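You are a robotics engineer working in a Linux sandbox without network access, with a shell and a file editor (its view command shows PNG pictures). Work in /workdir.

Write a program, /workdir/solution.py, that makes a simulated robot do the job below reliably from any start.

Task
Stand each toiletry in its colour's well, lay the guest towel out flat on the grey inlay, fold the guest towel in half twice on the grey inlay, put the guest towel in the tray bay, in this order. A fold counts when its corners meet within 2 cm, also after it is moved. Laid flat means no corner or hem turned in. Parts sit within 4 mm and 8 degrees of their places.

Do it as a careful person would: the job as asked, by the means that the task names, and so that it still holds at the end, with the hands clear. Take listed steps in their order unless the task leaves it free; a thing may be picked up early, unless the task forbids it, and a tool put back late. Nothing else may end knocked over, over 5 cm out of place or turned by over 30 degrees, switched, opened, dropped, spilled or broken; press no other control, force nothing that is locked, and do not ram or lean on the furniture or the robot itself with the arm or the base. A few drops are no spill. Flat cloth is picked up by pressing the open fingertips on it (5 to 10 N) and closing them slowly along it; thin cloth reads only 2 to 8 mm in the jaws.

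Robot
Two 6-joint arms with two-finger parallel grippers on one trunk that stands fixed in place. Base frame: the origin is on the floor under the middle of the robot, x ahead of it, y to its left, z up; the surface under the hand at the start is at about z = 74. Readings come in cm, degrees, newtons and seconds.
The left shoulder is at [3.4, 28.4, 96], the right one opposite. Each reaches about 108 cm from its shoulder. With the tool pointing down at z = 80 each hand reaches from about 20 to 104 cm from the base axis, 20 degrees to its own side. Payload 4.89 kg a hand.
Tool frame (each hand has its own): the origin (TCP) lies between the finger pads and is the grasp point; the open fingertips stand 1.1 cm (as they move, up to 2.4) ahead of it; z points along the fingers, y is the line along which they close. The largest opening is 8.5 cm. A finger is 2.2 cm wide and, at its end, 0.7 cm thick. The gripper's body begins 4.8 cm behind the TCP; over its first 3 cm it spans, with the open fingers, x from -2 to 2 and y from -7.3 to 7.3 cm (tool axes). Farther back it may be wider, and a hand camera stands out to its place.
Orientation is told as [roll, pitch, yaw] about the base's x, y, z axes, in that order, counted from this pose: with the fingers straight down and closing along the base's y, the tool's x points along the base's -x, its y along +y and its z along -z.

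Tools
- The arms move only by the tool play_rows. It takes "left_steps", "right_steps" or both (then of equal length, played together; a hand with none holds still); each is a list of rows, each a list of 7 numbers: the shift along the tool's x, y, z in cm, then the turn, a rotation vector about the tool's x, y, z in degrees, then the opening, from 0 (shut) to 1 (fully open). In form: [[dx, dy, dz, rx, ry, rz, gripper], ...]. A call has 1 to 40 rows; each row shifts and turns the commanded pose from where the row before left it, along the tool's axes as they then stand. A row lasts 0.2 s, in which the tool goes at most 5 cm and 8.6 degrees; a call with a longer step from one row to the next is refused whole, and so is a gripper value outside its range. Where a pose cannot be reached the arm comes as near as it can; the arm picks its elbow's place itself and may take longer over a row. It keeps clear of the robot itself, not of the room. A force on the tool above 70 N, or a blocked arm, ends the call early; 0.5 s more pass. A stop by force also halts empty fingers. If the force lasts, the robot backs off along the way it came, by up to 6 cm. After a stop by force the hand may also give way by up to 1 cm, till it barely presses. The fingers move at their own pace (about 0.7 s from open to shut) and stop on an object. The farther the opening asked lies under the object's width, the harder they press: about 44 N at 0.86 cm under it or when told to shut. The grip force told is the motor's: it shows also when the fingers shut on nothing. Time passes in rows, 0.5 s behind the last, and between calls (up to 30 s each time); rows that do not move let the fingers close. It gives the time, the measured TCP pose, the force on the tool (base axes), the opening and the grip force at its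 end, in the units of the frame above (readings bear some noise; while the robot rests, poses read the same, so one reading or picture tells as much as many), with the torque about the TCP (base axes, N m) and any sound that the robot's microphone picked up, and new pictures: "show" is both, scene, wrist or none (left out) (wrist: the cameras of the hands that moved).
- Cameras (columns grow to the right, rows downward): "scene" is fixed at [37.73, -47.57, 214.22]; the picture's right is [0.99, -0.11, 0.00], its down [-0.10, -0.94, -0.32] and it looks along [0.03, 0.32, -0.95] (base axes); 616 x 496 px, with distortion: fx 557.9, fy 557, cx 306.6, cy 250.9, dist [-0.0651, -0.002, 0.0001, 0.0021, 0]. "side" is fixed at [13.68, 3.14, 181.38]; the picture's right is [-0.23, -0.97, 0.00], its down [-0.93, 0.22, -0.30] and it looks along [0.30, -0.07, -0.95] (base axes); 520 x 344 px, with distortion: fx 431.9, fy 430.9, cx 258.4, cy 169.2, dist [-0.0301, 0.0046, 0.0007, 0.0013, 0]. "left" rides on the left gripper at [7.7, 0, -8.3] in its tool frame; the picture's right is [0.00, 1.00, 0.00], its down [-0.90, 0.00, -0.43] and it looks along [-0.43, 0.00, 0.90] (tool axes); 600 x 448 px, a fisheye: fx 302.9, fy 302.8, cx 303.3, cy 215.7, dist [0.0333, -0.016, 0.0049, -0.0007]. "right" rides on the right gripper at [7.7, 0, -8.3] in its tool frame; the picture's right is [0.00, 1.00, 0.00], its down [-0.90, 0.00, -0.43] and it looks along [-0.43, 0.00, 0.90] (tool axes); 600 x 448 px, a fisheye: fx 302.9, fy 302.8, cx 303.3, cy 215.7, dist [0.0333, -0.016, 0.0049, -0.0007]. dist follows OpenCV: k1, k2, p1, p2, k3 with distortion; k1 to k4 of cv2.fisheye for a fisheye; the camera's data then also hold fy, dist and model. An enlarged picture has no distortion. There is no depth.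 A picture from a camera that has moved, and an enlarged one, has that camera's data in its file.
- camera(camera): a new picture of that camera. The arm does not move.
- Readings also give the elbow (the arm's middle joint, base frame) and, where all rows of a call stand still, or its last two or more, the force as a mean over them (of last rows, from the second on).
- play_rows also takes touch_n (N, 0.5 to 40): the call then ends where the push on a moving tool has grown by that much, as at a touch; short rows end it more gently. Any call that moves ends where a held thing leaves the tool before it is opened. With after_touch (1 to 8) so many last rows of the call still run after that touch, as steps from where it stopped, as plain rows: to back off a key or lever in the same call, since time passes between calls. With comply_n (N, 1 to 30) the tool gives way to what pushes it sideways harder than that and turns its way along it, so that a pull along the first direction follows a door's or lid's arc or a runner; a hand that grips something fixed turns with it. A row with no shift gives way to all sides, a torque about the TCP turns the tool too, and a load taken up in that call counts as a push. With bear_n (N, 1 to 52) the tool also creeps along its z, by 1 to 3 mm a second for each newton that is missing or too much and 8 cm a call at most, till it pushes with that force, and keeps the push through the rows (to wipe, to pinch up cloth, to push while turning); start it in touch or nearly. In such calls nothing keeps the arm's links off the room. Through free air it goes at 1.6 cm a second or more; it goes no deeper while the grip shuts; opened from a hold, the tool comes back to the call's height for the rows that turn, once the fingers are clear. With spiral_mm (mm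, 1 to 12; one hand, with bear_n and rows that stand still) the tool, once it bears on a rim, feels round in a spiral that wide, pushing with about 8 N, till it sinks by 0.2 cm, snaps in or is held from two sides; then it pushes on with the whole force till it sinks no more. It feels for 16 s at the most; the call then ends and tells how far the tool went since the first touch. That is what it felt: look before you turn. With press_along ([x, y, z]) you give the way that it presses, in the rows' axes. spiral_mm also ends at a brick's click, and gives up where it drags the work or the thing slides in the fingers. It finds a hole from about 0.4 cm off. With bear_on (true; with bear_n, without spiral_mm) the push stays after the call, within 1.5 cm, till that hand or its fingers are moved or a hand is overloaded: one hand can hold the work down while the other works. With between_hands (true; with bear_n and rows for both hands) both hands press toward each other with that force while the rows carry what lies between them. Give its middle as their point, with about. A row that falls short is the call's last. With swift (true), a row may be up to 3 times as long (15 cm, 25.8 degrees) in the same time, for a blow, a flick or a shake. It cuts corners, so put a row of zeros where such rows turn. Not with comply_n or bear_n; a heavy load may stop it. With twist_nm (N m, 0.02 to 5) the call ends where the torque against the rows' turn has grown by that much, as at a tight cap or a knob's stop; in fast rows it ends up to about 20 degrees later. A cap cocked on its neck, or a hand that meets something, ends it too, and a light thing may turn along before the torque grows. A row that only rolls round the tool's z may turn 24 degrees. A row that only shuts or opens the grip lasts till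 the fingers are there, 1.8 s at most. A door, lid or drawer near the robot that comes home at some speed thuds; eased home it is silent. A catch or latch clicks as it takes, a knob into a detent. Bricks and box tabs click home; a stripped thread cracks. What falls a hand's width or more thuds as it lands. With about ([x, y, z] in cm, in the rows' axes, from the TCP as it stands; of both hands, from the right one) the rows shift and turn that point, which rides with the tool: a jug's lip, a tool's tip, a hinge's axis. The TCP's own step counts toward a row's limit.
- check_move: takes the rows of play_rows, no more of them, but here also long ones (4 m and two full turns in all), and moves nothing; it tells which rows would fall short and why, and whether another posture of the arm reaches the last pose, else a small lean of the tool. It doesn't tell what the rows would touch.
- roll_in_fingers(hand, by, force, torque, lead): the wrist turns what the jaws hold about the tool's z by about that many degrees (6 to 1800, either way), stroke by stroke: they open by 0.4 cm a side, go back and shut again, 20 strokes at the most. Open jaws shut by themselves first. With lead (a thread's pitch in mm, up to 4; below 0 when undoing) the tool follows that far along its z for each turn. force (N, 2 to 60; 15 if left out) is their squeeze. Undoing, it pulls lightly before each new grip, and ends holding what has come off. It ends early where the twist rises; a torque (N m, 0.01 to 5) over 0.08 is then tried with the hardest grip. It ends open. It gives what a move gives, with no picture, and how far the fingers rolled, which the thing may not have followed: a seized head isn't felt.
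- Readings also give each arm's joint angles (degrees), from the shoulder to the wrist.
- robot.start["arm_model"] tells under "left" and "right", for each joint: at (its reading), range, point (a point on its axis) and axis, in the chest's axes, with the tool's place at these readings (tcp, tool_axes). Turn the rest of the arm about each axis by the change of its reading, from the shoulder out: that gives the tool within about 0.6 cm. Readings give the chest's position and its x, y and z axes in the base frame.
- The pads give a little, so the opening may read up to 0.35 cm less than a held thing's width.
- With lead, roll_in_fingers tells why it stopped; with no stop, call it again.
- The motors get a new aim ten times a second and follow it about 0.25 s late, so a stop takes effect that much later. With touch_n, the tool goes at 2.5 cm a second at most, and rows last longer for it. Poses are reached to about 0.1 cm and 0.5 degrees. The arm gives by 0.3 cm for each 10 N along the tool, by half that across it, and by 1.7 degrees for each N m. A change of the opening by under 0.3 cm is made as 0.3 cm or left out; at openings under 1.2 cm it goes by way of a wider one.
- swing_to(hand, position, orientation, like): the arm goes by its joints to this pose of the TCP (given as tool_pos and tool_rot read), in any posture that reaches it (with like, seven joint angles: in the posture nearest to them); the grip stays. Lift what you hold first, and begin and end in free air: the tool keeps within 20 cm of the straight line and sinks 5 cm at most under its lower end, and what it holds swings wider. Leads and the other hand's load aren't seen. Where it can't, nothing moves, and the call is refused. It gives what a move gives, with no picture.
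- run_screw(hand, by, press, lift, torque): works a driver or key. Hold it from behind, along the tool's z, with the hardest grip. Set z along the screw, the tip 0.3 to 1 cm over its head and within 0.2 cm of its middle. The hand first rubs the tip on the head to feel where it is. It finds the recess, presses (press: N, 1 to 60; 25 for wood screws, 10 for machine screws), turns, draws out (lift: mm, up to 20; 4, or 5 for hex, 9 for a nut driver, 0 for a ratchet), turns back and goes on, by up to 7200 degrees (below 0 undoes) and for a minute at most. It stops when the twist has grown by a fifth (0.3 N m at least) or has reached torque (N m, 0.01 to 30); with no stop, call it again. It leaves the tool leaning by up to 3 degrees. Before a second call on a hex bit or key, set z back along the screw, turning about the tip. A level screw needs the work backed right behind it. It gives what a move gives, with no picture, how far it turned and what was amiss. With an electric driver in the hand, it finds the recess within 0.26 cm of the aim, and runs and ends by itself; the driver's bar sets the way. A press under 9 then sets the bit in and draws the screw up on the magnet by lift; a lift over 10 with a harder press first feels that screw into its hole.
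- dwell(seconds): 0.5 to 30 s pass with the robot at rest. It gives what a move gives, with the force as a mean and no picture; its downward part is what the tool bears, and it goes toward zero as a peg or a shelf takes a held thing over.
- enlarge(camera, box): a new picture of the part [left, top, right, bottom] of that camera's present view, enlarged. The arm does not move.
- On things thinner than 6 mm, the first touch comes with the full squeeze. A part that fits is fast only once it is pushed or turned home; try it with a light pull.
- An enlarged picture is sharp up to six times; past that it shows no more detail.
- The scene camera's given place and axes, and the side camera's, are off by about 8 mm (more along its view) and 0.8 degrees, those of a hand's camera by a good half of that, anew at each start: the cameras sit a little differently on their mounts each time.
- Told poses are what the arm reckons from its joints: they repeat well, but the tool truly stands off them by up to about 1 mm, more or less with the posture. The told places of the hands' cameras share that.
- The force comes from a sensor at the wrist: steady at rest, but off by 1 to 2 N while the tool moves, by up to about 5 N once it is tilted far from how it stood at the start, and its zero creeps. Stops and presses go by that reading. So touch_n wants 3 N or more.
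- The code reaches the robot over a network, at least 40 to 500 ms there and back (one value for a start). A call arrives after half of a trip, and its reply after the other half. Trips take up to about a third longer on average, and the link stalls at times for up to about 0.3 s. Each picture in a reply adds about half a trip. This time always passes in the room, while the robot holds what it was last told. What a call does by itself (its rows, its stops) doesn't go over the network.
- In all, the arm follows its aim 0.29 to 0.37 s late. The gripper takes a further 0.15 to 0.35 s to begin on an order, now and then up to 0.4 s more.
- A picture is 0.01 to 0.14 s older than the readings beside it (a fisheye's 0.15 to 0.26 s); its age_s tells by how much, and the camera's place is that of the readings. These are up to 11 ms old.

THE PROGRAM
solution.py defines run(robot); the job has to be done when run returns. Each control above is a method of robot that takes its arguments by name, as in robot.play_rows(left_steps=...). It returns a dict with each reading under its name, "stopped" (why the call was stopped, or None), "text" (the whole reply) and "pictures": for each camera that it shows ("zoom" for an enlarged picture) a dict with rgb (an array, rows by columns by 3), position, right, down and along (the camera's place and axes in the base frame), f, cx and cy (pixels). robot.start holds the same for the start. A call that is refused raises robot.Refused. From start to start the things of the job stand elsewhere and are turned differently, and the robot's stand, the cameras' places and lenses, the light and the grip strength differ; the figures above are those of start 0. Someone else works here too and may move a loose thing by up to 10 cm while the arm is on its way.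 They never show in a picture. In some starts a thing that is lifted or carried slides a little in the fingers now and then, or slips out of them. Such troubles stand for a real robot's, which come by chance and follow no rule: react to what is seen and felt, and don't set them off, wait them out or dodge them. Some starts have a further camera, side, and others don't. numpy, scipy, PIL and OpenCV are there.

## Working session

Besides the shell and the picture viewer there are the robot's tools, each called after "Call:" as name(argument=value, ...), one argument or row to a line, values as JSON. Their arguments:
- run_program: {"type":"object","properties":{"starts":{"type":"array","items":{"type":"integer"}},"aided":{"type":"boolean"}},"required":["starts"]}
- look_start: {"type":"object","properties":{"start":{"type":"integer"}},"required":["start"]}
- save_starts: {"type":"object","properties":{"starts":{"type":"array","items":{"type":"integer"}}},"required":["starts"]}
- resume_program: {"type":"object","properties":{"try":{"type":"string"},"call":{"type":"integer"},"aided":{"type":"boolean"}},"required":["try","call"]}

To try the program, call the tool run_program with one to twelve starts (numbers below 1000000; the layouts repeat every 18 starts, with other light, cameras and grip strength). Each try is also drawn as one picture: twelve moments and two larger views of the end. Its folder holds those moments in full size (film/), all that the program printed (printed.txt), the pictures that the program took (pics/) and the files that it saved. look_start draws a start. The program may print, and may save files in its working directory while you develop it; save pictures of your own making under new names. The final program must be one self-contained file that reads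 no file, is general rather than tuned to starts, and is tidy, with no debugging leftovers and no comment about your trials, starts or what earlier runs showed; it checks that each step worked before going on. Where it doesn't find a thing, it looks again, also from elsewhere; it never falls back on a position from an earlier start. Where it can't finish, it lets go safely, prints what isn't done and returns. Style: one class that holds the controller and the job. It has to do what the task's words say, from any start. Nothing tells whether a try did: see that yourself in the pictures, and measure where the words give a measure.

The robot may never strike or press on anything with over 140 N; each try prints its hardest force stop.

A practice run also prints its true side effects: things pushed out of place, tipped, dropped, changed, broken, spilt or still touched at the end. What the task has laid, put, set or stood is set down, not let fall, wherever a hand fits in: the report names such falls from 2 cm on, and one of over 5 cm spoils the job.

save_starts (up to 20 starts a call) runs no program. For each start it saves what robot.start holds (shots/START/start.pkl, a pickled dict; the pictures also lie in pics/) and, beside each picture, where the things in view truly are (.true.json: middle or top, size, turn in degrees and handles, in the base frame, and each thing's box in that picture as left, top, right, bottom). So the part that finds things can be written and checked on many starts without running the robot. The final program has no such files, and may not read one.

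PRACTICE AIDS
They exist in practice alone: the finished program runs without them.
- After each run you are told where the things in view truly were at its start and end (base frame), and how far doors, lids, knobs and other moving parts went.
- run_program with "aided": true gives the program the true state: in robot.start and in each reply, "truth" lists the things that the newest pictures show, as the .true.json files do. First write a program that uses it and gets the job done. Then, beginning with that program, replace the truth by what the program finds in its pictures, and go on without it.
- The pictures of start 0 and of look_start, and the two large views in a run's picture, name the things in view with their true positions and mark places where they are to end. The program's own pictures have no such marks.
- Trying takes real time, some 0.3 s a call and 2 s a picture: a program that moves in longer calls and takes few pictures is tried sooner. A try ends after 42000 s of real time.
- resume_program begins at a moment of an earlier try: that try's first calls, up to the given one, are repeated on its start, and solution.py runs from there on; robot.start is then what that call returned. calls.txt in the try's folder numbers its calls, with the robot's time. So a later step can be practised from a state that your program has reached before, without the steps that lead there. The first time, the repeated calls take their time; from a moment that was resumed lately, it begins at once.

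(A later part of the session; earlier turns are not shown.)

```bash
cd /workdir/dev; cat p3_towel.py
```

```text
    # ---------------------------------------------------------------- seeing the towel

    def see_towel(self, views, height=0.5):
        """Maps the towel: its pink, joined across the white stripes."""
        rgb, seen = self.top_view(views, height)
        pink = grown(grown((self.likeness(rgb, TOWEL_COLOUR) > 0.5) & seen, -0.25), 0.25)
        self.towel = ndimage.binary_fill_holes(largest_part(grown(grown(pink, 1.5), -1.5)))
        self.stripes = self.towel & ~pink & seen & (rgb.min(axis=-1) > 0.7)

    def outline(self):
        """The towel's outline, anticlockwise, with a point for each cell's length."""
        require(self.towel.sum() * CELL ** 2 > 30, "the towel is not in sight")
        cells = cv2.findContours(np.uint8(self.towel), cv2.RETR_EXTERNAL, cv2.CHAIN_APPROX_NONE)[0][0]
        points = ndimage.gaussian_filter1d(from_cells(cells[:, 0, ::-1]), 1, axis=0, mode="wrap")
        along = np.cumsum(span(points, np.roll(points, 1, axis=0)))
        return np.transpose([np.interp(np.arange(0, along[-1], CELL), along, values, period=along[-1])
                             for values in points.T])

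    def towel_corners(self):
        """The outline's corners. A true corner that lies flat has a flaw below 1."""
        outline, corners = self.outline(), []
        back, ahead = (np.roll(outline, cells, axis=0) - outline for cells in (20, -20))
        angles = (bearing(back.T) - bearing(ahead.T)) % 360
        for index in np.flatnonzero((angles == ndimage.minimum_filter1d(angles, 41, mode="wrap"))
                                    & (angles < 135)):
            peak = outline[index]
            hems = [outline.take(index + way * np.arange(8, 36), axis=0, mode="wrap") for way in (1, -1)]
            right, left = (unit(hem[14:].mean(axis=0) - hem[:14].mean(axis=0)) for hem in hems)
            angle = (bearing(left) - bearing(right)) % 360
            reach = np.linalg.lstsq(np.c_[right, -left], np.mean(hems[1] - hems[0], axis=0), rcond=None)[0]
            tip = hems[0].mean(axis=0) + reach[0] * right
            flaw = max(span(tip, peak) / 0.9, abs(angle - 90) / 18)
            inward = unit(back[index] + ahead[index])
            corners.append(Corner(tip if span(tip, peak) < 2.2 and abs(angle - 90) < 18 else peak, inward, (right, left), flaw,
                                  self.stripe_lean(peak, inward)))
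        require(corners, "the towel shows no corner")
        return corners

    def stripe_lean(self, tip, inward):
        """Near 1 if a stripe runs along the hem on the right of a corner, near -1 if on its left."""
        points = self.map_points[self.stripes & (span(self.map_points, tip) < 6)]
        if len(points) * CELL ** 2 < 2:
            return 0.0
        return np.corrcoef(points @ inward, points @ [inward[1], -inward[0]])[0, 1]

    def inspect_towel(self, lie):
        """Maps the towel from above each of the places where its corners should be."""
        near, far = ({"left": (x, 23, 24, -90, 18), "right": (x, 19 - lie.size[1], 24, 90, 18)}
                     for x in (-14, lie.size[0] - 20))
        views = self.look_from(left=near["left"], right=far["right"])
        views += self.look_from(left=far["left"]) + self.look_from(**near)
        self.see_towel(views, 0.5 * lie.layers)

    def squared(self, lie, slack=0.0):
        """The four corners, if the towel lies on the inlay as the rectangle it should be, else None."""
        outline, ways, play = self.outline(), rectangle([0, 0], 1), lie.play + slack
        quad = outline[np.argmax(outline @ ways.T, axis=0)] + 0.16 * ways
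        shape = map_polygon(quad)
        ragged = self.towel & ~grown(shape, play) | grown(shape, -play) & ~self.towel
        misfit = np.abs(span(quad, np.roll(quad, -1, axis=0)) - np.tile(lie.size, 2)).max()
        turned_in = lie is FLAT and sum(corner.flaw < play for corner in self.towel_corners()) < 4
        if ragged.any() or turned_in or misfit > play or (np.abs(quad) > INLAY_HALF + slack).any():
            return None
        return quad

    def stripe_ends(self, start, end):
        """For both corners of a short hem, where its stripe ends: along the hem, and inside it."""
        along = unit(end - start)
        inward = np.array([along[1], -along[0]])
        inward *= np.sign((self.map_points[self.towel].mean(axis=0) - start) @ inward)
        ends = []
        for corner, way in ((start, along), (end, -along)):
            points = (self.map_points[self.stripes] - corner) @ np.c_[way, inward]
            points = points[(points[:, 0] < 4) & (np.abs(points[:, 1]) < 7)]
            require(len(points) * CELL ** 2 > 1, "a corner of the towel does not show its stripe")
            ends.append([np.percentile(points[:, 0], 2), np.median(points[:, 1])])
        return np.array(ends)

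    # ---------------------------------------------------------------- handling cloth

    def fingertips(self, hand):
        place, axes = self.pose(hand)
        return place + tip_ahead(0) * axes[:, 2]

    def spacing(self):
        return span(*map(self.fingertips, HANDS))

    def fingertips_at(self, hand, point, axes):
        """The pose with the shut fingers' tips at a point, turned as far as the arm's reach needs."""
        arm = self.arm(hand, point, axes)
        axes = axes @ turn(UP, arm.roll - np.clip(arm.roll, -168, 168))
        for angle in range(0, 45, 2):
            leaning = turn(turn(UP, arm.heading)[:, 1], -angle) @ axes
            place = point - tip_ahead(0) * leaning[:, 2]
            if self.arm(hand, place, leaning).stretch < 80:
                break
        return place, leaning

    def pinch(self, grasps, opening=HEM_OPENING, layers=1):
        """Presses the fingertips on the cloth and shuts them, the inner finger keeping its place."""
        self.opening.update(dict.fromkeys(grasps, opening))
        widths = np.linspace(opening, 0.5 * max(layers - 2, 0), 11)
        goals, rows = {}, {}
        for hand, (spot, axes, inward, self.slant[hand]) in grasps.items():
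            closing = axes[:, 1] * np.sign(axes[:2, 1] @ inward) / 2
            height = max(LAYER * layers - opening * closing[2], (opening + 1.4) * closing[2]) + 1.0
            between = raised(spot - opening * closing[:2], map_value(self.ground(), spot) + height)
            goals[hand] = self.fingertips_at(hand, between, axes)
            stride = (widths[0] - widths[1]) * closing * [1, 1, -1] @ goals[hand][1]
            rows[hand] = ([[0] * 6 + [opening]] * 8
                          + [[*stride, 0, 0, 0, width] for width in widths[1:]] + [[0] * 7] * 4)
        self.travel(goals)
        self.opening.update(dict.fromkeys(grasps, 0))
        self.play(rows, bear_n=PINCH_FORCE)
        self.check_hold(grasps, layers)

    def holds_cloth(self, hand, layers=1):
        return self.opening[hand] == 0 and self.width(hand) > 0.24 * layers - 0.1

    def check_hold(self, hands=HANDS, layers=1):
        for hand in hands:
            require(self.holds_cloth(hand, layers), f"the {hand} hand has no good hold of the towel")

    def can_pinch(self, grasp):
        """Whether both fingers find level ground, within reach and clear of the wells and walls."""
        soles = placed([*grasp.spot, bearing(grasp.inward)],
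                       rectangle([-HEM_OPENING / 2, 0], [HEM_OPENING / 2 + 1.4, 1.4]))
        x, y = soles.T
        return (FRONT_EDGE - 2 < x.min() and x.max() < 32 and self.tray[1] < y.min() and y.max() < 33
                and np.ptp(self.ground()[map_polygon(soles)]) < 0.3)

    @staticmethod
    def cloth_grasp(spot, inward, along, lean):
        """A grasp that shuts inward, the outer finger lower. The cloth is to be pulled along."""
        across = np.cross(raised(inward, 0), UP)
        yaw = bearing(across if across[:2] @ along > 0 else -across)
        return Grasp(spot, turn(across, lean) @ attitude(yaw), inward, wrap(yaw - bearing(along)))

    def corner_grasp(self, corner, toward=None):
        """Takes a flat corner across its long hem, any other across its tip. None if there is no room."""
        if toward is None:
            toward = corner.tip + corner.hems[int(corner.short_hem_right > 0)]
        along, inward = sorted(corner.hems, key=lambda hem: hem @ (corner.tip - toward))
        lean = self.chance.uniform(7, 12)
        grasps = [self.cloth_grasp(corner.tip + inset * along + HEM_DEPTH * inward, inward, along, lean)
                  for inset in (1.5, 2.2, 3.0) if corner.flaw < CLEAN]
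        grasps.append(self.cloth_grasp(corner.tip + TIP_DEPTH * corner.inward, corner.inward, along, lean))
        return next(filter(self.can_pinch, grasps), None)

    def release(self, hands, opening=4.0, onward=(0, 0)):
        """Lets go of cloth, stroking it onward as the fingers rise."""
        self.grip(hands, opening, rows=3)
        way = [{hand: self.fingertips_at(hand, self.fingertips(hand) + raised(by, lift), self.pose(hand)[1])
                for hand in hands} for by, lift in ((0.4 * np.array(onward), 1.5), (onward, 7))]
        if not self.attempt(self.move, *way, speed=7):
            self.shift(hands, [-2, 0, 6], speed=7)

    def abreast(self, x, z, spacing):
        """Poses of both hands, side by side over what the board leaves free of the inlay."""
        room = self.map_points[self.board][:, 1].min(initial=INLAY_HALF[1])
        middle = max((room - INLAY_HALF[1]) / 2, -1.8)
        return {hand: self.fingertips_at(hand, np.array([x, middle + side * spacing / 2, z]),
                                         attitude(self.slant[hand] - 90 * side))
                for hand, side in SIDE.items()}

    def tension(self):
        self.rest()
        way = unit(self.pose("left")[0] - self.pose("right")[0])
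        return (self.force("right") - self.force("left")) @ way / 2

    def stretch(self, z):
        """Holds the towel up and parts the hands till it is taut. Returns their spacing."""
        spacing = np.clip(self.spacing() - 3, 20, 38)
        self.move(self.abreast(-8, z, spacing), smooth=5)
        slack, pull = self.tension(), 0
        while spacing < TOWEL_LONG and pull < 2:
            spacing += 1.5 if pull < 0.6 else 0.6
            self.move(self.abreast(-8, z, spacing), speed=5, smooth=1)
            pull = self.tension() - slack
        self.check_hold()
        return spacing - np.interp(pull, [3, 8], [0, 0.7])

    def drag_over_edge(self, z, spacing, end):
        """Hangs the towel in front of the table and draws it up over the edge, which trails it flat."""
        way = [(FRONT_EDGE - 5, z), (FRONT_EDGE - 5, z - 18), (0, 6), (end, 1.0)]
        poses = [self.abreast(*point, spacing) for point in way]
        self.move(*poses[:2], smooth=5)
        self.move(*poses[2:], speed=15, smooth=3)
        self.check_hold()

    def trail_out(self, hand):
        """Hangs the towel from one hand and trails it sideways over the inlay."""
        def at(y, z, yaw, pitch):
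            return {hand: ([-6, y * SIDE[hand], z],
                           attitude(yaw * SIDE[hand], pitch) @ turn(UP, -self.slant[hand]))}

        self.move({hand: self.fingertips_at(hand, self.fingertips(hand) + 9 * UP, self.pose(hand)[1])},
                  at(-7, 56, -60, -25), speed=20, smooth=6)
        self.move(at(9, 46, -75, -10), at(26, 31, -90, 0), speed=15, smooth=6)
        self.check_hold([hand])

    def hand_over(self, hand):
        """Leaves the towel to the other hand."""
        self.grip([hand], 4.0)
        self.shift([hand], 5 * UP)
        self.stand_aside(hand)

    def put_towel_down(self):
        """Ends a step that went wrong with the towel on the inlay and both hands free."""
        aloft = [hand for hand in HANDS if self.holds_cloth(hand) and self.fingertips(hand)[2] > 4]
        for hand in aloft[:1]:
            self.hand_over(OTHER[hand])
            self.trail_out(hand)
            self.move({hand: ([6, 18 * SIDE[hand], 5], self.pose(hand)[1])}, speed=12)
        self.release([hand for hand in HANDS if self.opening[hand] == 0])

    # ---------------------------------------------------------------- spreading the towel

    def first_corner(self, corners):
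        """The corner most likely to be a true and free one, else any place to take the towel by."""
        middle = self.map_points[self.towel].mean(axis=0)
        corners = sorted(corners, key=lambda c: c.flaw - span(c.tip, middle + [1.5, 0])
                         - 3 * abs(c.short_hem_right) - self.variety * self.chance.random())
        for spot in sorted(self.map_points[grown(self.towel, -2)][::40], key=np.linalg.norm):
            corners.append(Corner(spot, CIRCLE[0], CIRCLE[[-3, 3]], np.inf, 0))
        corner = next(filter(self.corner_grasp, corners), None)
        require(corner, "the towel is out of reach")
        return corner

    def take_corner(self, hand, station, near, reach, toward=None):
        """Looks from a station for the corner nearest to a place, and pinches it up."""
        for _ in range(3):
            self.see_towel(self.look_from(**{hand: station}))
            corner = min(self.towel_corners(), key=lambda corner: span(corner.tip, near))
            grasp = self.corner_grasp(corner, toward)
            require(grasp and span(corner.tip, near) < reach, "the towel shows no corner to take")
            if self.attempt(self.pinch, {hand: grasp}):
                return corner
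            self.release([hand])
        raise RuntimeError("the towel's corner cannot be pinched up")

    def unfold(self, corners):
        """From any heap to a hold on both corners of a long hem, by way of the diagonal."""
        corner = self.first_corner(corners)
        self.variety += 2
        hand = "left" if corner.tip[1] > -20 else "right"
        self.stand_aside(OTHER[hand])
        self.pinch({hand: self.corner_grasp(corner)})
        for _ in range(4):
            side = SIDE[hand]
            self.trail_out(hand)
            end = self.take_corner(OTHER[hand], (-6, -side, 20, 90 * side, 5), (-6, -40 * side), 56)
            spacing = self.stretch(30)
            if spacing > TOWEL_LONG - 1:
                break
            self.hand_over(hand)
            hand, corner = OTHER[hand], end
        else:
            raise RuntimeError("the towel's opposite corners were not found")

        self.drag_over_edge(30, spacing, 12)
        hand = "left" if corner.short_hem_right + end.short_hem_right / 2 > -0.1 else "right"
        side = SIDE[hand]
        self.release([hand])
        self.take_corner(hand, (-3, 10 * side, 20, 0, 10), (-13, 11 * side), 9,
                         toward=self.fingertips(OTHER[hand])[:2])

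    def long_hem(self, corners):
        """Grasps for both hands at the two corners of a long hem, the nearer hem first, or None."""
        flat = [corner for corner in corners if corner.flaw < 2 * CLEAN]
        pairs = [(left, right) for left, right in product(flat, flat)
                 if left.tip[1] - right.tip[1] > 30 and 39 < span(left.tip, right.tip) < TOWEL_LONG + 1.5
                 and left.short_hem_right * right.short_hem_right < -0.3]
        for left, right in sorted(pairs, key=lambda pair: pair[0].tip[0] + pair[1].tip[0]):
            grasps = {"left": self.corner_grasp(left, right.tip), "right": self.corner_grasp(right, left.tip)}
            if all(grasps.values()):
                return grasps
        return None

    def lay_out(self, corners):
        """Takes the towel by the corners of a long hem and lays it on the inlay."""
        grasps = self.long_hem(corners)
        if grasps and self.relays < 4:
            self.pinch(grasps)
            self.relays += 1
        else:
            self.relays = 0
            self.unfold(corners)
        self.drag_over_edge(35, self.stretch(35), 10)
        self.release(HANDS, 2.8, (4, 0))

    def spread_towel(self):
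        for lays in range(12):
            self.inspect_towel(FLAT)
            quad = self.squared(FLAT, np.clip(0.15 * (lays - 2), 0, 0.6))
            if quad is not None:
                return quad
            if not self.attempt(self.lay_out, self.towel_corners()):
                self.free_hands()
        raise RuntimeError("the towel does not come to lie flat")

    # ---------------------------------------------------------------- folding and stowing

    @staticmethod
    def edge(start, end):
        """The frame of an edge: its start and its heading."""
        return np.array([*start, bearing(end - start)])

    @staticmethod
    def edge_grasps(edge, inset, length, depth, lean):
        """Both hands' grasps at an edge, the left one near its start. Depth and lean count leftward."""
        tilt = turn(UP, edge[2]) @ turn([1, 0, 0], lean)
        return {hand: Grasp(placed(edge, [along, depth]), tilt @ FINGERS_DOWN, depth * tilt[:2, 1], 0)
                for hand, along in zip(HANDS, (inset, inset + length))}

    def measure_towel(self, lie, slack=0.0):
        self.inspect_towel(lie)
        quad = self.squared(lie, slack)
        require(quad is not None, "the towel does not lie square on the inlay")
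        return quad

    def take_edge(self, fold, quad):
        """Pinches up the edge that is to be folded over. Returns where the corners lay last."""
        for more_lean in (0, 4, 7):
            start, end = quad[fold.edge]
            grasps = self.edge_grasps(self.edge(start, end), fold.inset, span(start, end) - 2 * fold.inset,
                                      fold.depth, fold.lean + np.sign(fold.lean) * more_lean)
            if self.attempt(self.pinch, grasps, fold.opening, fold.lie.layers):
                return quad
            self.release(HANDS, fold.opening)
            quad = self.measure_towel(fold.lie, 0.6)
        raise RuntimeError("the towel's edge cannot be pinched up")

    def fold_over(self, fold, quad, shift, opening=2.5, stroke=5):
        """Lays the held edge on the opposite one. Its hem falls open beyond the fingers."""
        source, target = self.edge(*quad[fold.edge]), self.edge(*quad[fold.onto])
        target[:2] = placed(target, [shift, 0])
        way, low = span(source[:2], target[:2]) - 2 * abs(fold.depth), LAYER + fold.lie.layers
        waypoints = []
        for share, height in ((0.1, 0.1 * way + 0.8), (0.45, 0.42 * way + 1), (0.6, 0.42 * way + 1),
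                              (0.97, low + 2.5), (1, low)):
            grasps = self.edge_grasps(source + share * (target - source), fold.inset, self.spacing(),
                                      fold.depth - share * (fold.depth + fold.overhang),
                                      fold.lean + share * (fold.end_lean - fold.lean))
            waypoints.append({hand: self.fingertips_at(hand, raised(grasp.spot, height), grasp.axes)
                              for hand, grasp in grasps.items()})
        self.move(*waypoints, speed=12, smooth=3)
        self.check_hold()
        self.release(HANDS, opening, stroke * unit(target[:2] - source[:2]))

    def crease_grasp(self, frame, lean):
        ahead, left = turn(UP, frame[2])[:2, :2].T
        return self.cloth_grasp(frame[:2], -ahead, left, lean)

    def take_crease(self, quad):
        """Pinches up the middle of the folded towel's crease. Returns that place and its heading."""
        for more_lean in (0, 4, -4):
            frame = self.edge(quad[[FAR_LEFT, FAR_RIGHT]].mean(axis=0), quad[FAR_RIGHT]) + [0, 0, 90]
            frame[:2] = placed(frame, [-CREASE_DEPTH, 0])
            self.stand_aside("left")
            grasp = self.crease_grasp(frame, CREASE_LEAN + more_lean)
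            if self.attempt(self.pinch, {"right": grasp}, CREASE_OPENING, QUARTERED.layers):
                return frame
            self.release(["right"], CREASE_OPENING)
            quad = self.measure_towel(QUARTERED, 0.6)
        raise RuntimeError("the towel's crease cannot be pinched up")

    def stow(self, quad, lean=-8, high=8.0):
        """Tows the folded towel by its crease, round a bend and over the tray's rim into the bay."""
        def stage(place, heading, height, lean):
            grasp = self.crease_grasp(np.array([*place, heading]), lean)
            return {"right": self.fingertips_at("right", raised(place, height), grasp.axes)}

        start = self.take_crease(quad)
        bend = [stage(placed(start, 11 * (way[::-1] - [0, 1])), start[2] - bearing(way), 4,
                      max(CREASE_LEAN - bearing(way), lean)) for way in CIRCLE[1:8]]
        crossing = [stage(placed(self.tray, [0, BAY_Y + y]), self.tray[2] - 90, height, lean)
                    for y, height, lean in ((18, high, lean), (11, high, lean), (5, 4.5, lean), (-2, 3.2, lean), (-4.3, 2.6, 5))]
        self.move(*bend, crossing[0], speed=10, smooth=3)
        self.check_hold(["right"], layers=3)
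        self.move(*crossing[1:], speed=7, smooth=3)
        self.release(["right"])
```

```bash
cd /workdir/dev; cat p1_find.py
```

```text
    # ---------------------------------------------------------------- finding things

    def find_board(self, views):
        rgb, seen = self.top_view(views, BOARD_TOP)
        dark = (seen & (rgb.max(axis=-1) < 0.62) & (tint(rgb)[1] < 0.2) & ~grown(self.towel, 1)
                & (self.map_points[..., 0] > FRONT_EDGE) & (np.abs(self.map_points[..., 1] - 30) < 22))
        points = self.map_points[largest_part(grown(grown(dark, -0.9), 0.9))].astype(np.float32)
        if len(points) * CELL ** 2 > 120:
            self.board = map_polygon(cv2.boxPoints(cv2.minAreaRect(points)))

    def well(self, name):
        """The middle of a well's floor."""
        return raised(placed(self.tray, [WELL_X[name], WELL_Y]), TRAY_FLOOR)

    def find_tray(self, view):
        """Finds the tray by its row of colour tags, then finely by the rims of tags and wells."""
        pixels = self.project(view, raised(self.map_points, TRAY_TOP))
        spots = {}
        for name in TOILETRIES:
            colour = sample(view.colours[name], pixels)
            spots[name] = cv2.blur(colour, (11, 9)) - cv2.blur(colour, (21, 21))
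        middles = np.mgrid[-14:14:0.4, -52:-26:0.4].reshape(2, -1).T
        yaws = np.arange(-40, 41, 2)
        match = np.array([np.mean([
            map_value(spots[name], middles + placed([0, 0, yaw], [WELL_X[name], TAG_Y]))
            for name in TOILETRIES], axis=0) for yaw in yaws])
        if match.max() < 0.15:
            return False
        row, column = np.unravel_index(match.argmax(), match.shape)
        coarse = np.array([*middles[column], yaws[row]])

        rims, normals = [], []
        for name, kind in TOILETRIES.items():
            if name not in self.seated:
                rims += list([WELL_X[name], WELL_Y] + (kind.radius + WELL_PLAY) * CIRCLE)
                normals += list(CIRCLE)
            for normal, along in product(CIRCLE[::6], (-0.6, 0, 0.6)):
                rims.append([WELL_X[name], TAG_Y] + (normal + along * normal[::-1]) * TAG_HALF)
                normals.append(normal)
        sides = rims + np.multiply.outer([-0.1, 0.1], normals)
        image = np.log(cv2.GaussianBlur(view.rgb, (0, 0), 0.8))

        def dullness(tray):
            inner, outer = sample(image, self.project(view, raised(placed(tray, sides), TRAY_TOP)))
            return -np.tanh(2 * span(inner, outer)).mean()

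        nudges = product(np.arange(-0.4, 0.41, 0.2), np.arange(-0.4, 0.41, 0.2), (-1.2, 0, 1.2))
        start = min((coarse + nudge for nudge in nudges), key=dullness)
        self.tray = descend(dullness, start, [0.1, 0.1, 0.5])
        return True

    @staticmethod
    def bottle_rings(bottle):
        """The two end circles of a bottle's body, label, shoulder and cap."""
        kind = TOILETRIES[bottle.name]
        shoulder = kind.height - CAP_HEIGHT
        levels = np.array([0, *(shoulder - LABEL_BELOW_SHOULDER), shoulder, kind.height])
        across = unit(np.cross(bottle.axis, [0.48, 0.6, 0.64]))
        circle = kind.radius * CIRCLE @ [across, np.cross(bottle.axis, across)]
        return (bottle.foot + np.c_[levels[:-1], levels[1:]][..., None, None] * bottle.axis
                + np.array([1, 1, 1, CAP_SHARE])[:, None, None, None] * circle)

    @staticmethod
    def middle(bottle):
        return bottle.foot + bottle.axis * (TOILETRIES[bottle.name].height - CAP_HEIGHT) / 2

    def patches(self, views, name, point):
        """What the views show around a point: a bottle's colour, white, and other bottles."""
        kind, found = TOILETRIES[name], []
        for view in views:
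            pixel, distance = self.project(view, point), span(view.place, point)
            if sample(view.free, pixel[None])[0] < 0.5:
                continue
            scale = 12 * view.picture["f"] / distance / PATCH
            corner = pixel - scale * PATCH / 2
            pixels = corner + scale * np.indices((PATCH, PATCH)).T
            rgb, colour = sample(view.rgb, pixels), sample(view.colours[name], pixels)
            hue, strength = tint(rgb)
            glare = ((np.abs(wrap(hue - kind.colour.hue)) < 30) & (rgb.max(axis=-1) > 1)
                     | (sample(view.picture["rgb"], pixels).max(axis=-1) > 248))
            doubt = np.maximum(sample(sum(view.colours.values()), pixels), 0.75 * glare)
            weight = sample(view.free, pixels) * scale * (1 - 0.8 * np.clip(doubt - colour, 0, 1))
            white = np.clip(2.2 - 10 * strength, 0, 1) * np.clip(1.4 * rgb[..., 1] - 0.7, 0, 1)
            found.append(SimpleNamespace(
                view=view, corner=corner, scale=scale, colour=colour, white=white, weight=weight,
                gains=[weight * (2 * colour - 0.8), weight * (0.5 * white - 0.3 - 0.3 * colour)]))
        return found

    def sketch(self, patch, rings):
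        """A bottle as a patch would show it: body, label, shoulder and cap as 1 to 4."""
        outlines = (self.project(patch.view, rings).reshape(4, -1, 2) - patch.corner) / patch.scale
        outlines += 0.5 * unit(outlines.mean(axis=1, keepdims=True) - outlines)
        canvas = np.zeros((PATCH, PATCH), np.uint8)
        for part in np.argsort(-span(rings.mean(axis=(1, 2)), patch.view.place)):
            hull = cv2.convexHull(np.rint(16 * outlines[part]).astype(np.int32))
            cv2.fillConvexPoly(canvas, hull, int(1 + part), shift=4)
        return canvas

    def gain(self, patches, bottle):
        rings = self.bottle_rings(bottle)
        total = 0.0
        for patch in patches:
            canvas = self.sketch(patch, rings)
            total += np.where(canvas & 1, *patch.gains)[canvas > 0].sum()
        return total

    def agreement(self, patches, bottle):
        """From 0 to 1, how far a bottle's colour and its white cap are just where they should be."""
        both, either, white, cap = 0.0, 1e-6, 1e-6, 1e-6
        for patch in patches:
            canvas = self.sketch(patch, self.bottle_rings(bottle))
            near = cv2.dilate(canvas, np.ones((25, 25))) > 0
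            both += (patch.weight * patch.colour * (canvas & 1)).sum()
            either += (patch.weight * np.maximum(patch.colour, canvas & 1))[near].sum()
            white += (patch.weight * patch.white)[canvas == 4].sum()
            cap += patch.weight[canvas == 4].sum()
        return both / either * min(0.5 + 2 * white / cap, 1)

    def nudged(self, bottle, shifts, pivots, amounts):
        """A bottle shifted along some directions and turned about others, by 0.3 rad for 1."""
        middle = self.middle(bottle)
        turning = 0.3 * np.dot(amounts[len(shifts):], np.reshape(pivots, (-1, 3)))
        foot, axis = Rotation.from_rotvec(turning).apply([bottle.foot - middle, bottle.axis])
        return Bottle(bottle.name, middle + np.dot(amounts[:len(shifts)], shifts) + foot, axis)

    def fit_bottle(self, patches, bottle, shifts, pivots=()):
        """Shifts and turns a bottle's model till its colours match best."""
        amounts = np.zeros(len(shifts) + len(pivots))
        for size in (0.6, -0.2):
            amounts = descend(lambda x: -self.gain(patches, self.nudged(bottle, shifts, pivots, x)),
                              amounts, [size] * len(amounts))
        return self.nudged(bottle, shifts, pivots, amounts)

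    @staticmethod
    def bottle_contours(bottle, eye):
        """The lines that a bottle shows to an eye, each as a row of points."""
        kind, ramp = TOILETRIES[bottle.name], np.linspace(-1, 1, 12)
        shoulder, cap = kind.height - CAP_HEIGHT, CAP_SHARE * kind.radius
        sideways = np.cross(bottle.axis, eye - bottle.foot)
        limb = np.arccos(kind.radius / max(span(sideways, 0), 1.2 * kind.radius))
        far_end = shoulder if (eye - bottle.foot) @ bottle.axis > 0 else 0
        lines = [(level, kind.radius, limb * ramp)
                 for level in (0, *(shoulder - LABEL_BELOW_SHOULDER))]
        lines.append((far_end, kind.radius, np.pi + (np.pi - limb) * ramp))
        for side in (1, -1):
            lines += [(shoulder * (part + 0.23 * ramp), kind.radius, side * limb)
                      for part in (0.25, 0.75)]
            lines.append((kind.height, cap, side * np.pi / 2 * (1 + ramp)))
        level, radius, angle = np.array([np.broadcast_arrays(*line) for line in lines]).swapaxes(0, 1)
        frame = [np.cross(unit(sideways), bottle.axis), unit(sideways), bottle.axis]
        return bottle.foot + np.stack([radius * np.cos(angle), radius * np.sin(angle), level], -1) @ frame

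    def sharpness(self, view, bottle, reach=1.5):
        """From 0 to 1, how clearly a view shows edges along a bottle's contours."""
        pixels = self.project(view, self.bottle_contours(bottle, view.place))
        normals = unit(np.gradient(pixels, axis=1))[..., ::-1] * [1, -1]
        inner, outer = np.log(0.05 + sample(view.rgb, pixels + np.multiply.outer([-reach, reach], normals)))
        free = sample(view.free, pixels)
        return (np.tanh(3 * span(inner, outer)) * free + 0.45 * (1 - free)).mean()

    def trace_bottle(self, view, bottle, shifts, pivots=()):
        """Shifts and turns a bottle's model till its contours lie on a close view's edges."""
        def dullness(amounts, reach=1.5):
            return -self.sharpness(view, self.nudged(bottle, shifts, pivots, amounts), reach)

        count = len(shifts) + len(pivots)
        guesses = sorted(product((-0.5, -0.25, 0, 0.25, 0.5), repeat=count), key=lambda x: dullness(x, 3))
        fits = [descend(dullness, np.array(guess), [0.15] * count) for guess in [[0] * count] + guesses[:3]]
        return self.nudged(bottle, shifts, pivots, min(fits, key=dullness))

    def settle(self, patches, bottle):
        """Refits a bottle on the ground where it is, or above that if several views show it so."""
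        upright = bottle.axis[2] > 0.95
        level = map_value(self.ground(), self.middle(bottle))
        level += 0 if upright else TOILETRIES[bottle.name].radius
        resting = self.fit_bottle(patches, bottle._replace(foot=raised(bottle.foot, level)),
                                  np.eye(3)[:2], [] if upright else [UP])
        if len(patches) < 2:
            return resting
        free = self.fit_bottle(patches, resting, np.eye(3),
                               [] if upright else [UP, np.cross(UP, bottle.axis)])
        propped = (0.25 < self.middle(free)[2] - self.middle(resting)[2] < 5
                   and self.agreement(patches, free) > self.agreement(patches, resting) + 0.08)
        return free if propped else resting

    def search_pose(self, patches, name, point):
        """The best match among the ways that a bottle can stand or lie near a point."""
        point = raised(point, map_value(self.ground(), point))
        spots = point + raised([(0, 0), *(1.3 * CIRCLE[::4])], 0)
        standing = [Bottle(name, spot, UP) for spot in spots]
        lying = [Bottle(name, spot + TOILETRIES[name].radius * UP - 1.8 * axis, axis)
                 for axis in raised(CIRCLE[::2], 0) for spot in spots]
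        for guesses in (standing, lying):
            guesses.sort(key=lambda guess: -self.gain(patches, guess))
        turned = next(guess for guess in lying if guess.axis @ lying[0].axis < -0.7)
        fits = [self.fit_bottle(patches, guess, np.eye(3)[:2], pivots)
                for guess, pivots in ((standing[0], []), (lying[0], [UP]), (turned, [UP]))]
        return max(fits, key=lambda fit: self.gain(patches, fit))

    def find_bottle(self, name, views):
        """The best match for a toiletry among the blobs of its colour, or None."""
        kind, seeds = TOILETRIES[name], []
        tag = placed(self.tray, [WELL_X[name], TAG_Y])
        for view in views:
            mask = cv2.morphologyEx(np.uint8(view.colours[name] > 0.5), cv2.MORPH_OPEN, np.ones((2, 2)))
            mask = cv2.morphologyEx(mask, cv2.MORPH_CLOSE, np.ones((5, 5)))
            _, labels, stats, pixels = cv2.connectedComponentsWithStats(mask)
            for label, point in enumerate(self.locate(view, pixels[1:], 2.5), 1):
                area = stats[label, 4] * (span(view.place, point) / view.picture["f"]) ** 2
                if (0.8 < area < 40 and FRONT_EDGE - 4 < point[0] < 42 and span(point[:2], tag) > 1.6
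                        and RIGHT_WALL < point[1] < LEFT_WALL and unit(view.place - point)[2] > 0.55):
                    vivid = np.percentile(tint(view.rgb[labels == label])[1], 80) - 0.8 * kind.colour.on_wood
                    seeds.append((min(area, 5) * vivid / span(view.place, point), point))
        tried, best, best_agreement = [], None, 0.38
        for _, point in sorted(seeds, key=lambda seed: -seed[0]):
            if len(tried) > 5 or best_agreement > 0.62 or any(span(point, p) < 2.5 for p in tried):
                continue
            tried.append(point)
            steep = [view for view in views if unit(view.place - point)[2] > 0.55]
            for _ in range(2):
                patches = self.patches(steep, name, point)
                bottle = self.search_pose(patches, name, point)
                point = bottle.foot + 2 * bottle.axis
            if self.agreement(patches, bottle) > 0.25:
                bottle = self.settle(patches, bottle)
            if self.agreement(patches, bottle) > best_agreement:
                best, best_agreement = bottle, self.agreement(patches, bottle)
        return best

    def unknown_things(self, views):
        """Where on the map the colours show of toiletries that were not made out."""
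        marks = np.zeros(MAP_SHAPE, bool)
        for name, view in product(TOILETRIES.keys() - self.bottles.keys(), views[:5]):
            marks |= sample(view.colours[name], self.project(view, raised(self.map_points, 2))) > 0.5
        return grown(grown(marks & ~grown(self.towel, 2), -0.3), 1) & self.inlay

    def ground(self):
        """The height of the table, the board and the tray on the map."""
        heights = np.float32(self.board * BOARD_TOP)
        if self.tray is not None:
            for y, half, height in ((0, TRAY_HALF, TRAY_TOP), (BAY_Y, BAY_HALF, TRAY_FLOOR)):
                heights[map_polygon(placed(self.tray, rectangle([0, y], half)))] = height
        return heights
```

```bash
cd /workdir/dev; cat p2_bottles.py
```

```text
    # ---------------------------------------------------------------- planning grasps

    def obstacles(self, but=None):
        """The height of all that is in the way, but for one bottle that is to be handled."""
        heap = np.minimum(distance_from(~self.towel), HEAP_HEIGHT)
        if but is not None:
            away = span(self.map_points, self.middle(but)[:2])
            heap = np.minimum(heap, 0.7 * np.maximum(away - 5, 0))
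        heights = np.maximum(self.ground(), np.float32(heap))
        for bottle in self.bottles.values():
            if but is None or bottle.name != but.name:
                for rings in self.bottle_rings(bottle):
                    heights = np.maximum(heights, np.float32(map_polygon(rings) * rings[..., 2].max()))
        return heights

    @staticmethod
    def widened(heights):
        """The obstacles with ever wider margins around them, by margin."""
        return {cells * CELL: cv2.dilate(heights, cv2.getStructuringElement(
            cv2.MORPH_ELLIPSE, (2 * cells + 1,) * 2)) for cells in (0, 1, 2, 4, 6)}

    def strain(self, hand, place, axes):
        """How awkward a pose is for the arm: without end if out of reach or too near a wall."""
        arm = self.arm(hand, place, axes)
        if (not 24 < arm.stretch < 80 or abs(arm.bend) > 55 or abs(arm.roll) > 160 or arm.wall < 7.2
                or arm.housings[:, 2].min() < 13 or (SIDE[hand] * arm.housings[:, 1]).min() < -18):
            return np.inf
        lean = np.degrees(np.arccos(np.clip(-axes[2, 2], -1, 1)))
        return ((arm.roll / 150) ** 2 + (lean / 50) ** 2 + (arm.bend / 60) ** 2
                + 0.15 * max(10 - arm.wall, 0) + 0.1 * max(arm.stretch - 74, 0))

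    def best_pose(self, hand, held, goal, margins, slack):
        """The cheapest pose that brings a bottle, held so in the tool frame, to a goal."""
        shape = self.gripper_shape(2 * TOILETRIES[goal.name].radius + slack)
        points = np.vstack([shape.reshape(-1, 3), CAMERA_BOX])
        headroom = np.interp(points[:, 2], [-8, -2.5, -1.5], [1.2, 0.7, 0.15])
        if goal.axis[2] > 0.95:
            closings = [unit(np.cross(goal.axis, way)) for way in raised(CIRCLE, 0)]
        else:
            level = unit(np.cross(goal.axis, UP))
            closings = [turn(goal.axis, roll) @ level for roll in (0, 180, 12, -12, 168, -168)]
        grasp = np.array([np.cross([0, 1, 0], held.axis), [0, 1, 0], held.axis])
        best = (np.inf, None)
        for closing in closings:
            axes = np.column_stack([np.cross(closing, goal.axis), closing, goal.axis]) @ grasp
            place = goal.foot - axes @ held.foot
            cost = self.strain(hand, place, axes) + 3 * abs(closing[2])
            if cost < best[0]:
                body = place + points @ axes.T
                room = [margin for margin, heights in margins.items()
                        if (body[:, 2] - headroom > map_value(heights, body)).all()]
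                cost += 0.8 / (max(room) + 0.15) if room else np.inf
                if cost < best[0]:
                    best = (cost, (place, axes))
        return best

    @staticmethod
    def hold(bottle, tilt, higher=0.0):
        """A bottle in the tool frame, when the fingers meet its axis at this tilt."""
        kind = TOILETRIES[bottle.name]
        shoulder = kind.height - CAP_HEIGHT
        axis = turn([0, 1, 0], -tilt) @ -UP
        pads = (tip_ahead(2 * kind.radius) - 1.1) * UP
        pad_depth = 0.3 + higher + 1.1 * np.abs(axis).sum()
        if bottle.axis[2] > 0.95:
            level = max(shoulder - 0.9 + higher, TRAY_TOP - TRAY_FLOOR + pad_depth)
            return Bottle(bottle.name, pads - level * axis, axis)
        below = unit(UP - axis * axis[2]) * max(pad_depth - kind.radius, 0)
        return Bottle(bottle.name, pads + below - (shoulder / 2 + 0.3) * axis, axis)

    def plan_transfer(self, hand, bottle, goal, tilts):
        """The cheapest way to take a bottle and put it at a goal with one grasp, or None."""
        margins = self.widened(self.obstacles(but=bottle))
        best = None
        for (slack, higher), tilt in product(((1.8, 0.0), (1.0, 0.0), (1.0, 0.5)), tilts):
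            held = self.hold(bottle, tilt, higher)
            cost, take = self.best_pose(hand, held, bottle, margins, slack)
            cost += 2 / slack + 2 * higher
            if cost < (best.cost if best else np.inf):
                more, put = self.best_pose(hand, held, goal, margins, RELEASE_SLACK)
                if cost + more < (best.cost if best else np.inf):
                    best = SimpleNamespace(cost=cost + more, hand=hand, bottle=bottle, goal=goal,
                                           held=held, take=take, put=put, slack=slack)
        return best

    def relay_spots(self, bottle):
        """Free places on the inlay that both hands reach, the best first."""
        room = distance_from((self.obstacles(but=bottle) > 0.3) | self.clutter)
        spots = np.mgrid[-10:10:2.0, -18:14:2.0].reshape(2, -1).T
        merit = np.minimum(map_value(room, spots), 9) - 0.12 * span(spots, [-4, -14])
        chosen = []
        for spot in spots[np.argsort(-merit)]:
            if map_value(room, spot) > 4 and all(span(spot, other) > 7 for other in chosen):
                chosen.append(spot)
        return [raised(spot, 0) for spot in chosen[:3]]

    def plan_for(self, bottle):
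        """A bottle's next move: into its well, else upright on the inlay, else lying handier."""
        name, upright = bottle.name, bottle.axis[2] > 0.95
        hands = HANDS if bottle.foot[1] > -8 else HANDS[::-1]
        spots, choices = self.relay_spots(bottle), []
        if bottle.axis[2] > 0.995 and bottle.foot[1] < 16:
            choices.append(("right", Bottle(name, self.well(name), UP), range(-35, 1, 5)))
        tilts = range(-45, 46, 15) if upright else np.r_[-65:-24:5, 25:66:5]
        choices += [(hand, Bottle(name, spot, UP), tilts) for spot, hand in product(spots, hands)]
        if not upright:
            for spot, hand, heading in product(spots, hands, (150, -100, 100)):
                axis = turn(UP, heading * SIDE[hand])[:, 0]
                lying = Bottle(name, spot + TOILETRIES[name].radius * UP - 3 * axis, axis)
                choices.append((hand, lying, np.r_[-130:-49:10, 50:131:10]))
        plans = (self.plan_transfer(hand, bottle, goal, tilts) for hand, goal, tilts in choices)
        return next(filter(None, plans), None)

    # ---------------------------------------------------------------- the toiletries

    def clear_level(self, hand, poses):
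        """The lowest height of the TCP at which hand and load clear everything in these poses."""
        heights = cv2.dilate(self.obstacles(), np.ones((21, 21)))
        points = [self.gripper_shape(self.opening[hand]), self.gripper_shape(self.width(hand)), CAMERA_BOX]
        points += [self.bottle_rings(self.held[hand])] if self.held[hand] else []
        points = np.vstack([part.reshape(-1, 3) for part in points])
        body = np.vstack([raised(place, 0) + points @ axes.T for place, axes in poses])
        return (map_value(heights, body) + 1.5 - body[:, 2]).max()

    def travel(self, goals):
        """Takes hands to poses by way of a height that clears everything."""
        lifted, arrived = {}, {}
        for hand, goal in goals.items():
            start = self.pose(hand)
            ends = [self.coordinates(hand, *pose) for pose in (start, goal)]
            level = self.clear_level(hand, map(self.pose_at, np.linspace(*ends, 30)))
            lifted[hand] = (raised(start[0], max(start[0][2], level)), start[1])
            arrived[hand] = (raised(goal[0], max(goal[0][2], level)), goal[1])
        self.move(lifted, lifted, arrived, arrived, goals)

    def look_from(self, **stations):
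        """Views of the hands named, each from its station (x, y, z, yaw, pitch)."""
        self.opening.update(dict.fromkeys(stations, OPEN))
        self.travel({hand: (np.array(station[:3], float), attitude(*station[3:]))
                     for hand, station in stations.items()})
        return [self.look(hand) for hand in stations]

    def stands_in_well(self, name, views):
        """Whether a bottle's contours, colour and white cap show at its well, last from above."""
        bottle = self.trace_bottle(views[-1], Bottle(name, self.well(name), UP), np.eye(3)[:2])
        patches = self.patches(views, name, self.middle(bottle))
        if not patches or span(bottle.foot, self.well(name)) > 0.6:
            return False
        cap = self.sketch(patches[-1], self.bottle_rings(bottle)) == 4
        return patches[-1].white[cap].mean() > 0.25 and self.agreement(patches, bottle) > 0.12

    def survey(self):
        """Finds tray, towel, board and toiletries, looking farther afield for what is missing."""
        views = self.look_from(left=(-11, 16, 25, -90, 26), right=(-6, -24, 26, 0, 15))
        views += self.look_from(left=(11, 16, 25, -90, 26), right=(9, -28, 22, 0, 15))
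        views += self.look_from(right=OVER_WELLS)
        if not self.find_tray(views[-1]):
            views += self.look_from(right=(-1, -38, 30, 90, 15))
            require(self.find_tray(views[-1]), "the tray is not in sight")
        self.see_towel(views, 2)
        self.find_board(views)
        self.seated = {name for name in TOILETRIES if self.stands_in_well(name, views[3:])}
        self.bottles = {name: Bottle(name, self.well(name), UP) for name in self.seated}
        for station in (None, (-10, 14, 15), (12, 14, 15), (-10, 32, 15), (12, 32, 10), (20, 18, -5)):
            if station:
                x, y, pitch = station
                views += self.look_from(left=(x, y, 22, 0, pitch), right=(x, -y - 4, 22, 0, pitch))
            for name in TOILETRIES.keys() - self.bottles.keys():
                bottle = self.find_bottle(name, views)
                if bottle:
                    self.bottles[name] = bottle
            if len(self.bottles) == len(TOILETRIES):
                break
        self.clutter = self.unknown_things(views)

    def stand_aside(self, hand):
        if SIDE[hand] * self.arm(hand, *self.pose(hand)).housings[0, 1] < 30:
            self.travel({hand: (np.array([-4, 33 * SIDE[hand], 26.0]), attitude())})

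    def hover(self, bottle, place, axes, clearance):
        """The pose from which the fingers come straight down on both sides of a bottle."""
        rise = unit(UP - axes[:, 1] * axes[2, 1])
        return place + rise * (self.bottle_rings(bottle)[..., 2].max() + clearance - place[2]), axes

    def close_in(self, bottle):
        """Plans a bottle's next move, and refines it by a look from just above the grasp."""
        name = bottle.name
        for _ in range(3):
            plan = self.plan_for(bottle)
            require(plan, f"the {name} toiletry cannot be reached")
            self.stand_aside(OTHER[plan.hand])
            self.opening[plan.hand] = OPEN
            place, axes = self.hover(bottle, *plan.take, 4.0)
            place[2] = max(place[2], self.clear_level(plan.hand, [(place, axes)]))
            self.travel({plan.hand: (place, axes)})
            view = self.look(plan.hand)
            close = self.patches([view], name, self.middle(bottle))
            freedom = (np.eye(3)[:2], [] if bottle.axis[2] > 0.95 else [UP])
            seen = self.trace_bottle(view, self.fit_bottle(close, bottle, *freedom), *freedom)
            require(self.agreement(close, seen) > 0.4, f"the {name} toiletry is not where it was")
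            self.bottles[name] = seen
            if seen.axis @ bottle.axis > 0.98 and span(self.middle(seen), self.middle(bottle)) < 0.7:
                axes = Rotation.from_rotvec(np.cross(bottle.axis, seen.axis)).as_matrix() @ plan.take[1]
                plan.bottle, plan.take = seen, (seen.foot - axes @ plan.held.foot, axes)
                return plan
            bottle = seen
        raise RuntimeError(f"the {name} toiletry does not keep still")

    def take(self, plan):
        hand, bottle = plan.hand, plan.bottle
        width = 2 * TOILETRIES[bottle.name].radius
        self.grip([hand], width + plan.slack)
        self.move({hand: self.hover(bottle, *plan.take, 3.2)}, speed=6)
        touched = self.move({hand: plan.take}, speed=2.5, smooth=1, touch_n=7)
        require(not touched or span(self.pose(hand)[0], plan.take[0]) < 0.4, "the fingers met something")
        self.grip([hand], width - SQUEEZE, rows=3)
        self.rest()
        place, axes = self.pose(hand)
        self.held[hand] = Bottle(bottle.name, (bottle.foot - place) @ axes * [1, 0, 1],
                                 unit(bottle.axis @ axes * [1, 0, 1]))
        del self.bottles[bottle.name]
        if not (-0.55 < self.width(hand) - width < 0.3 and self.reading[hand + "_finger_force"] > 8):
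            self.let_go(hand)
            raise RuntimeError(f"the {bottle.name} toiletry is not in the fingers")

    def carried(self, hand):
        held, (place, axes) = self.held[hand], self.pose(hand)
        return Bottle(held.name, place + axes @ held.foot, axes @ held.axis)

    def glimpse(self, hand):
        """Where in the tool frame the held bottle's foot is seen."""
        place, axes = self.pose(hand)
        return (self.trace_bottle(self.look(hand), self.carried(hand), axes.T[::2]).foot - place) @ axes

    def aim(self, hand, goal, axes, above):
        """The pose near these axes that brings the held bottle this far above a goal."""
        held = self.held[hand]
        error = np.cross(axes @ held.axis, goal.axis)
        axes = turn(error, np.degrees(np.arctan2(span(error, 0), axes @ held.axis @ goal.axis))) @ axes
        return {hand: (goal.foot + above * UP - axes @ held.foot, axes)}

    def put(self, plan):
        """Carries the held bottle to its goal and sets it down by touch."""
        hand, goal, axes = plan.hand, plan.goal, plan.put[1]
        if span(goal.foot, self.well(goal.name)) < 1:
            self.sink_into_well(hand, goal, axes)
        else:
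            self.travel(self.aim(hand, goal, axes, 2.5))
            touched = self.move(self.aim(hand, goal, axes, -1.5), speed=1.3, smooth=1, touch_n=4)
            require(touched, f"the {goal.name} toiletry did not touch down")
        self.let_go(hand)

    def sink_into_well(self, hand, goal, axes):
        depth, before = TRAY_TOP - TRAY_FLOOR, self.glimpse(hand)
        self.travel(self.aim(hand, goal, axes, depth + 2.5))
        slide = self.glimpse(hand) - before
        if span(slide, 0) > 0.25:
            self.held[hand] = self.held[hand]._replace(foot=self.held[hand].foot + slide)
        self.move(self.aim(hand, goal, axes, depth + 0.6), speed=2.5, smooth=1, touch_n=5)
        self.move(self.aim(hand, goal, axes, depth + 0.4), self.aim(hand, goal, axes, -1.2),
                  speed=0.8, smooth=1, touch_n=4)
        for search in ({}, {"spiral_mm": 3}, {"spiral_mm": 8}):
            if self.carried(hand).foot[2] > TRAY_FLOOR + 0.7:
                self.play({hand: [[0] * 6 + [self.opening[hand]]] * 10}, bear_n=7,
                          press_along=list(-self.pose(hand)[1][2]), **search)
        require(self.carried(hand).foot[2] < TRAY_FLOOR + 0.9,
                f"the {goal.name} toiletry does not enter its well")

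    def let_go(self, hand):
        bottle = self.carried(hand)
        self.grip([hand], 2 * TOILETRIES[bottle.name].radius + RELEASE_SLACK, rows=3)
        self.held[hand] = None
        place, axes = self.hover(bottle, *self.pose(hand), 3.0)
        self.move({hand: (place, axes)}, {hand: (raised(place, 13), axes)}, speed=8, smooth=3)
        self.bottles[bottle.name] = bottle

    def lay_aside(self, hand):
        """Sets a held bottle down on a free place of the inlay."""
        if self.reading[hand + "_finger_force"] < 5:
            self.held[hand] = None
            return
        bottle, axes = self.carried(hand), self.pose(hand)[1]
        spot = [*self.relay_spots(bottle), np.zeros(3)][0]
        drop = bottle.foot[2] - self.bottle_rings(bottle)[..., 2].min()
        goal = Bottle(bottle.name, spot + drop * UP, bottle.axis)
        self.travel(self.aim(hand, goal, axes, 3))
        self.move(self.aim(hand, goal, axes, -2), speed=1.2, smooth=1, touch_n=4)
        self.let_go(hand)

    def attempt(self, step, *arguments, **options):
        """Runs a step. Tells whether it went through, and says why if not."""
        try:
            step(*arguments, **options)
        except (RuntimeError, self.robot.Refused) as trouble:
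            print(f"{step.__name__}: {trouble}")
            return False
        return True

    def free_hands(self):
        for hand in HANDS * 3:
            if self.held[hand]:
                self.attempt(self.lay_aside, hand)
            elif self.opening[hand] == 0:
                self.attempt(self.put_towel_down)

    def advance_a_toiletry(self):
        """Surveys the table and brings one toiletry, move by move, into its well."""
        self.survey()
        if len(self.seated) == len(TOILETRIES):
            return
        waiting = [name for name in reversed(TOILETRIES) if name in self.bottles.keys() - self.seated]
        waiting.sort(key=lambda name: self.setbacks[name] // 2)
        name = next((name for name in waiting if self.plan_for(self.bottles[name])), None)
        require(name, "no toiletry can be reached")
        self.setbacks[name] += 1
        bottle = self.bottles[name]
        for _ in range(3):
            plan = self.close_in(bottle)
            self.take(plan)
            self.put(plan)
            bottle = plan.goal
            if span(bottle.foot, self.well(name)) < 1:
                self.seated.add(name)
                break

    def stand_toiletries(self):
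        for _ in range(24):
            all_put = len(self.seated) == len(TOILETRIES)
            done = self.attempt(self.advance_a_toiletry)
            self.free_hands()
            if all_put and done and len(self.seated) == len(TOILETRIES):
                return True
        return False
```

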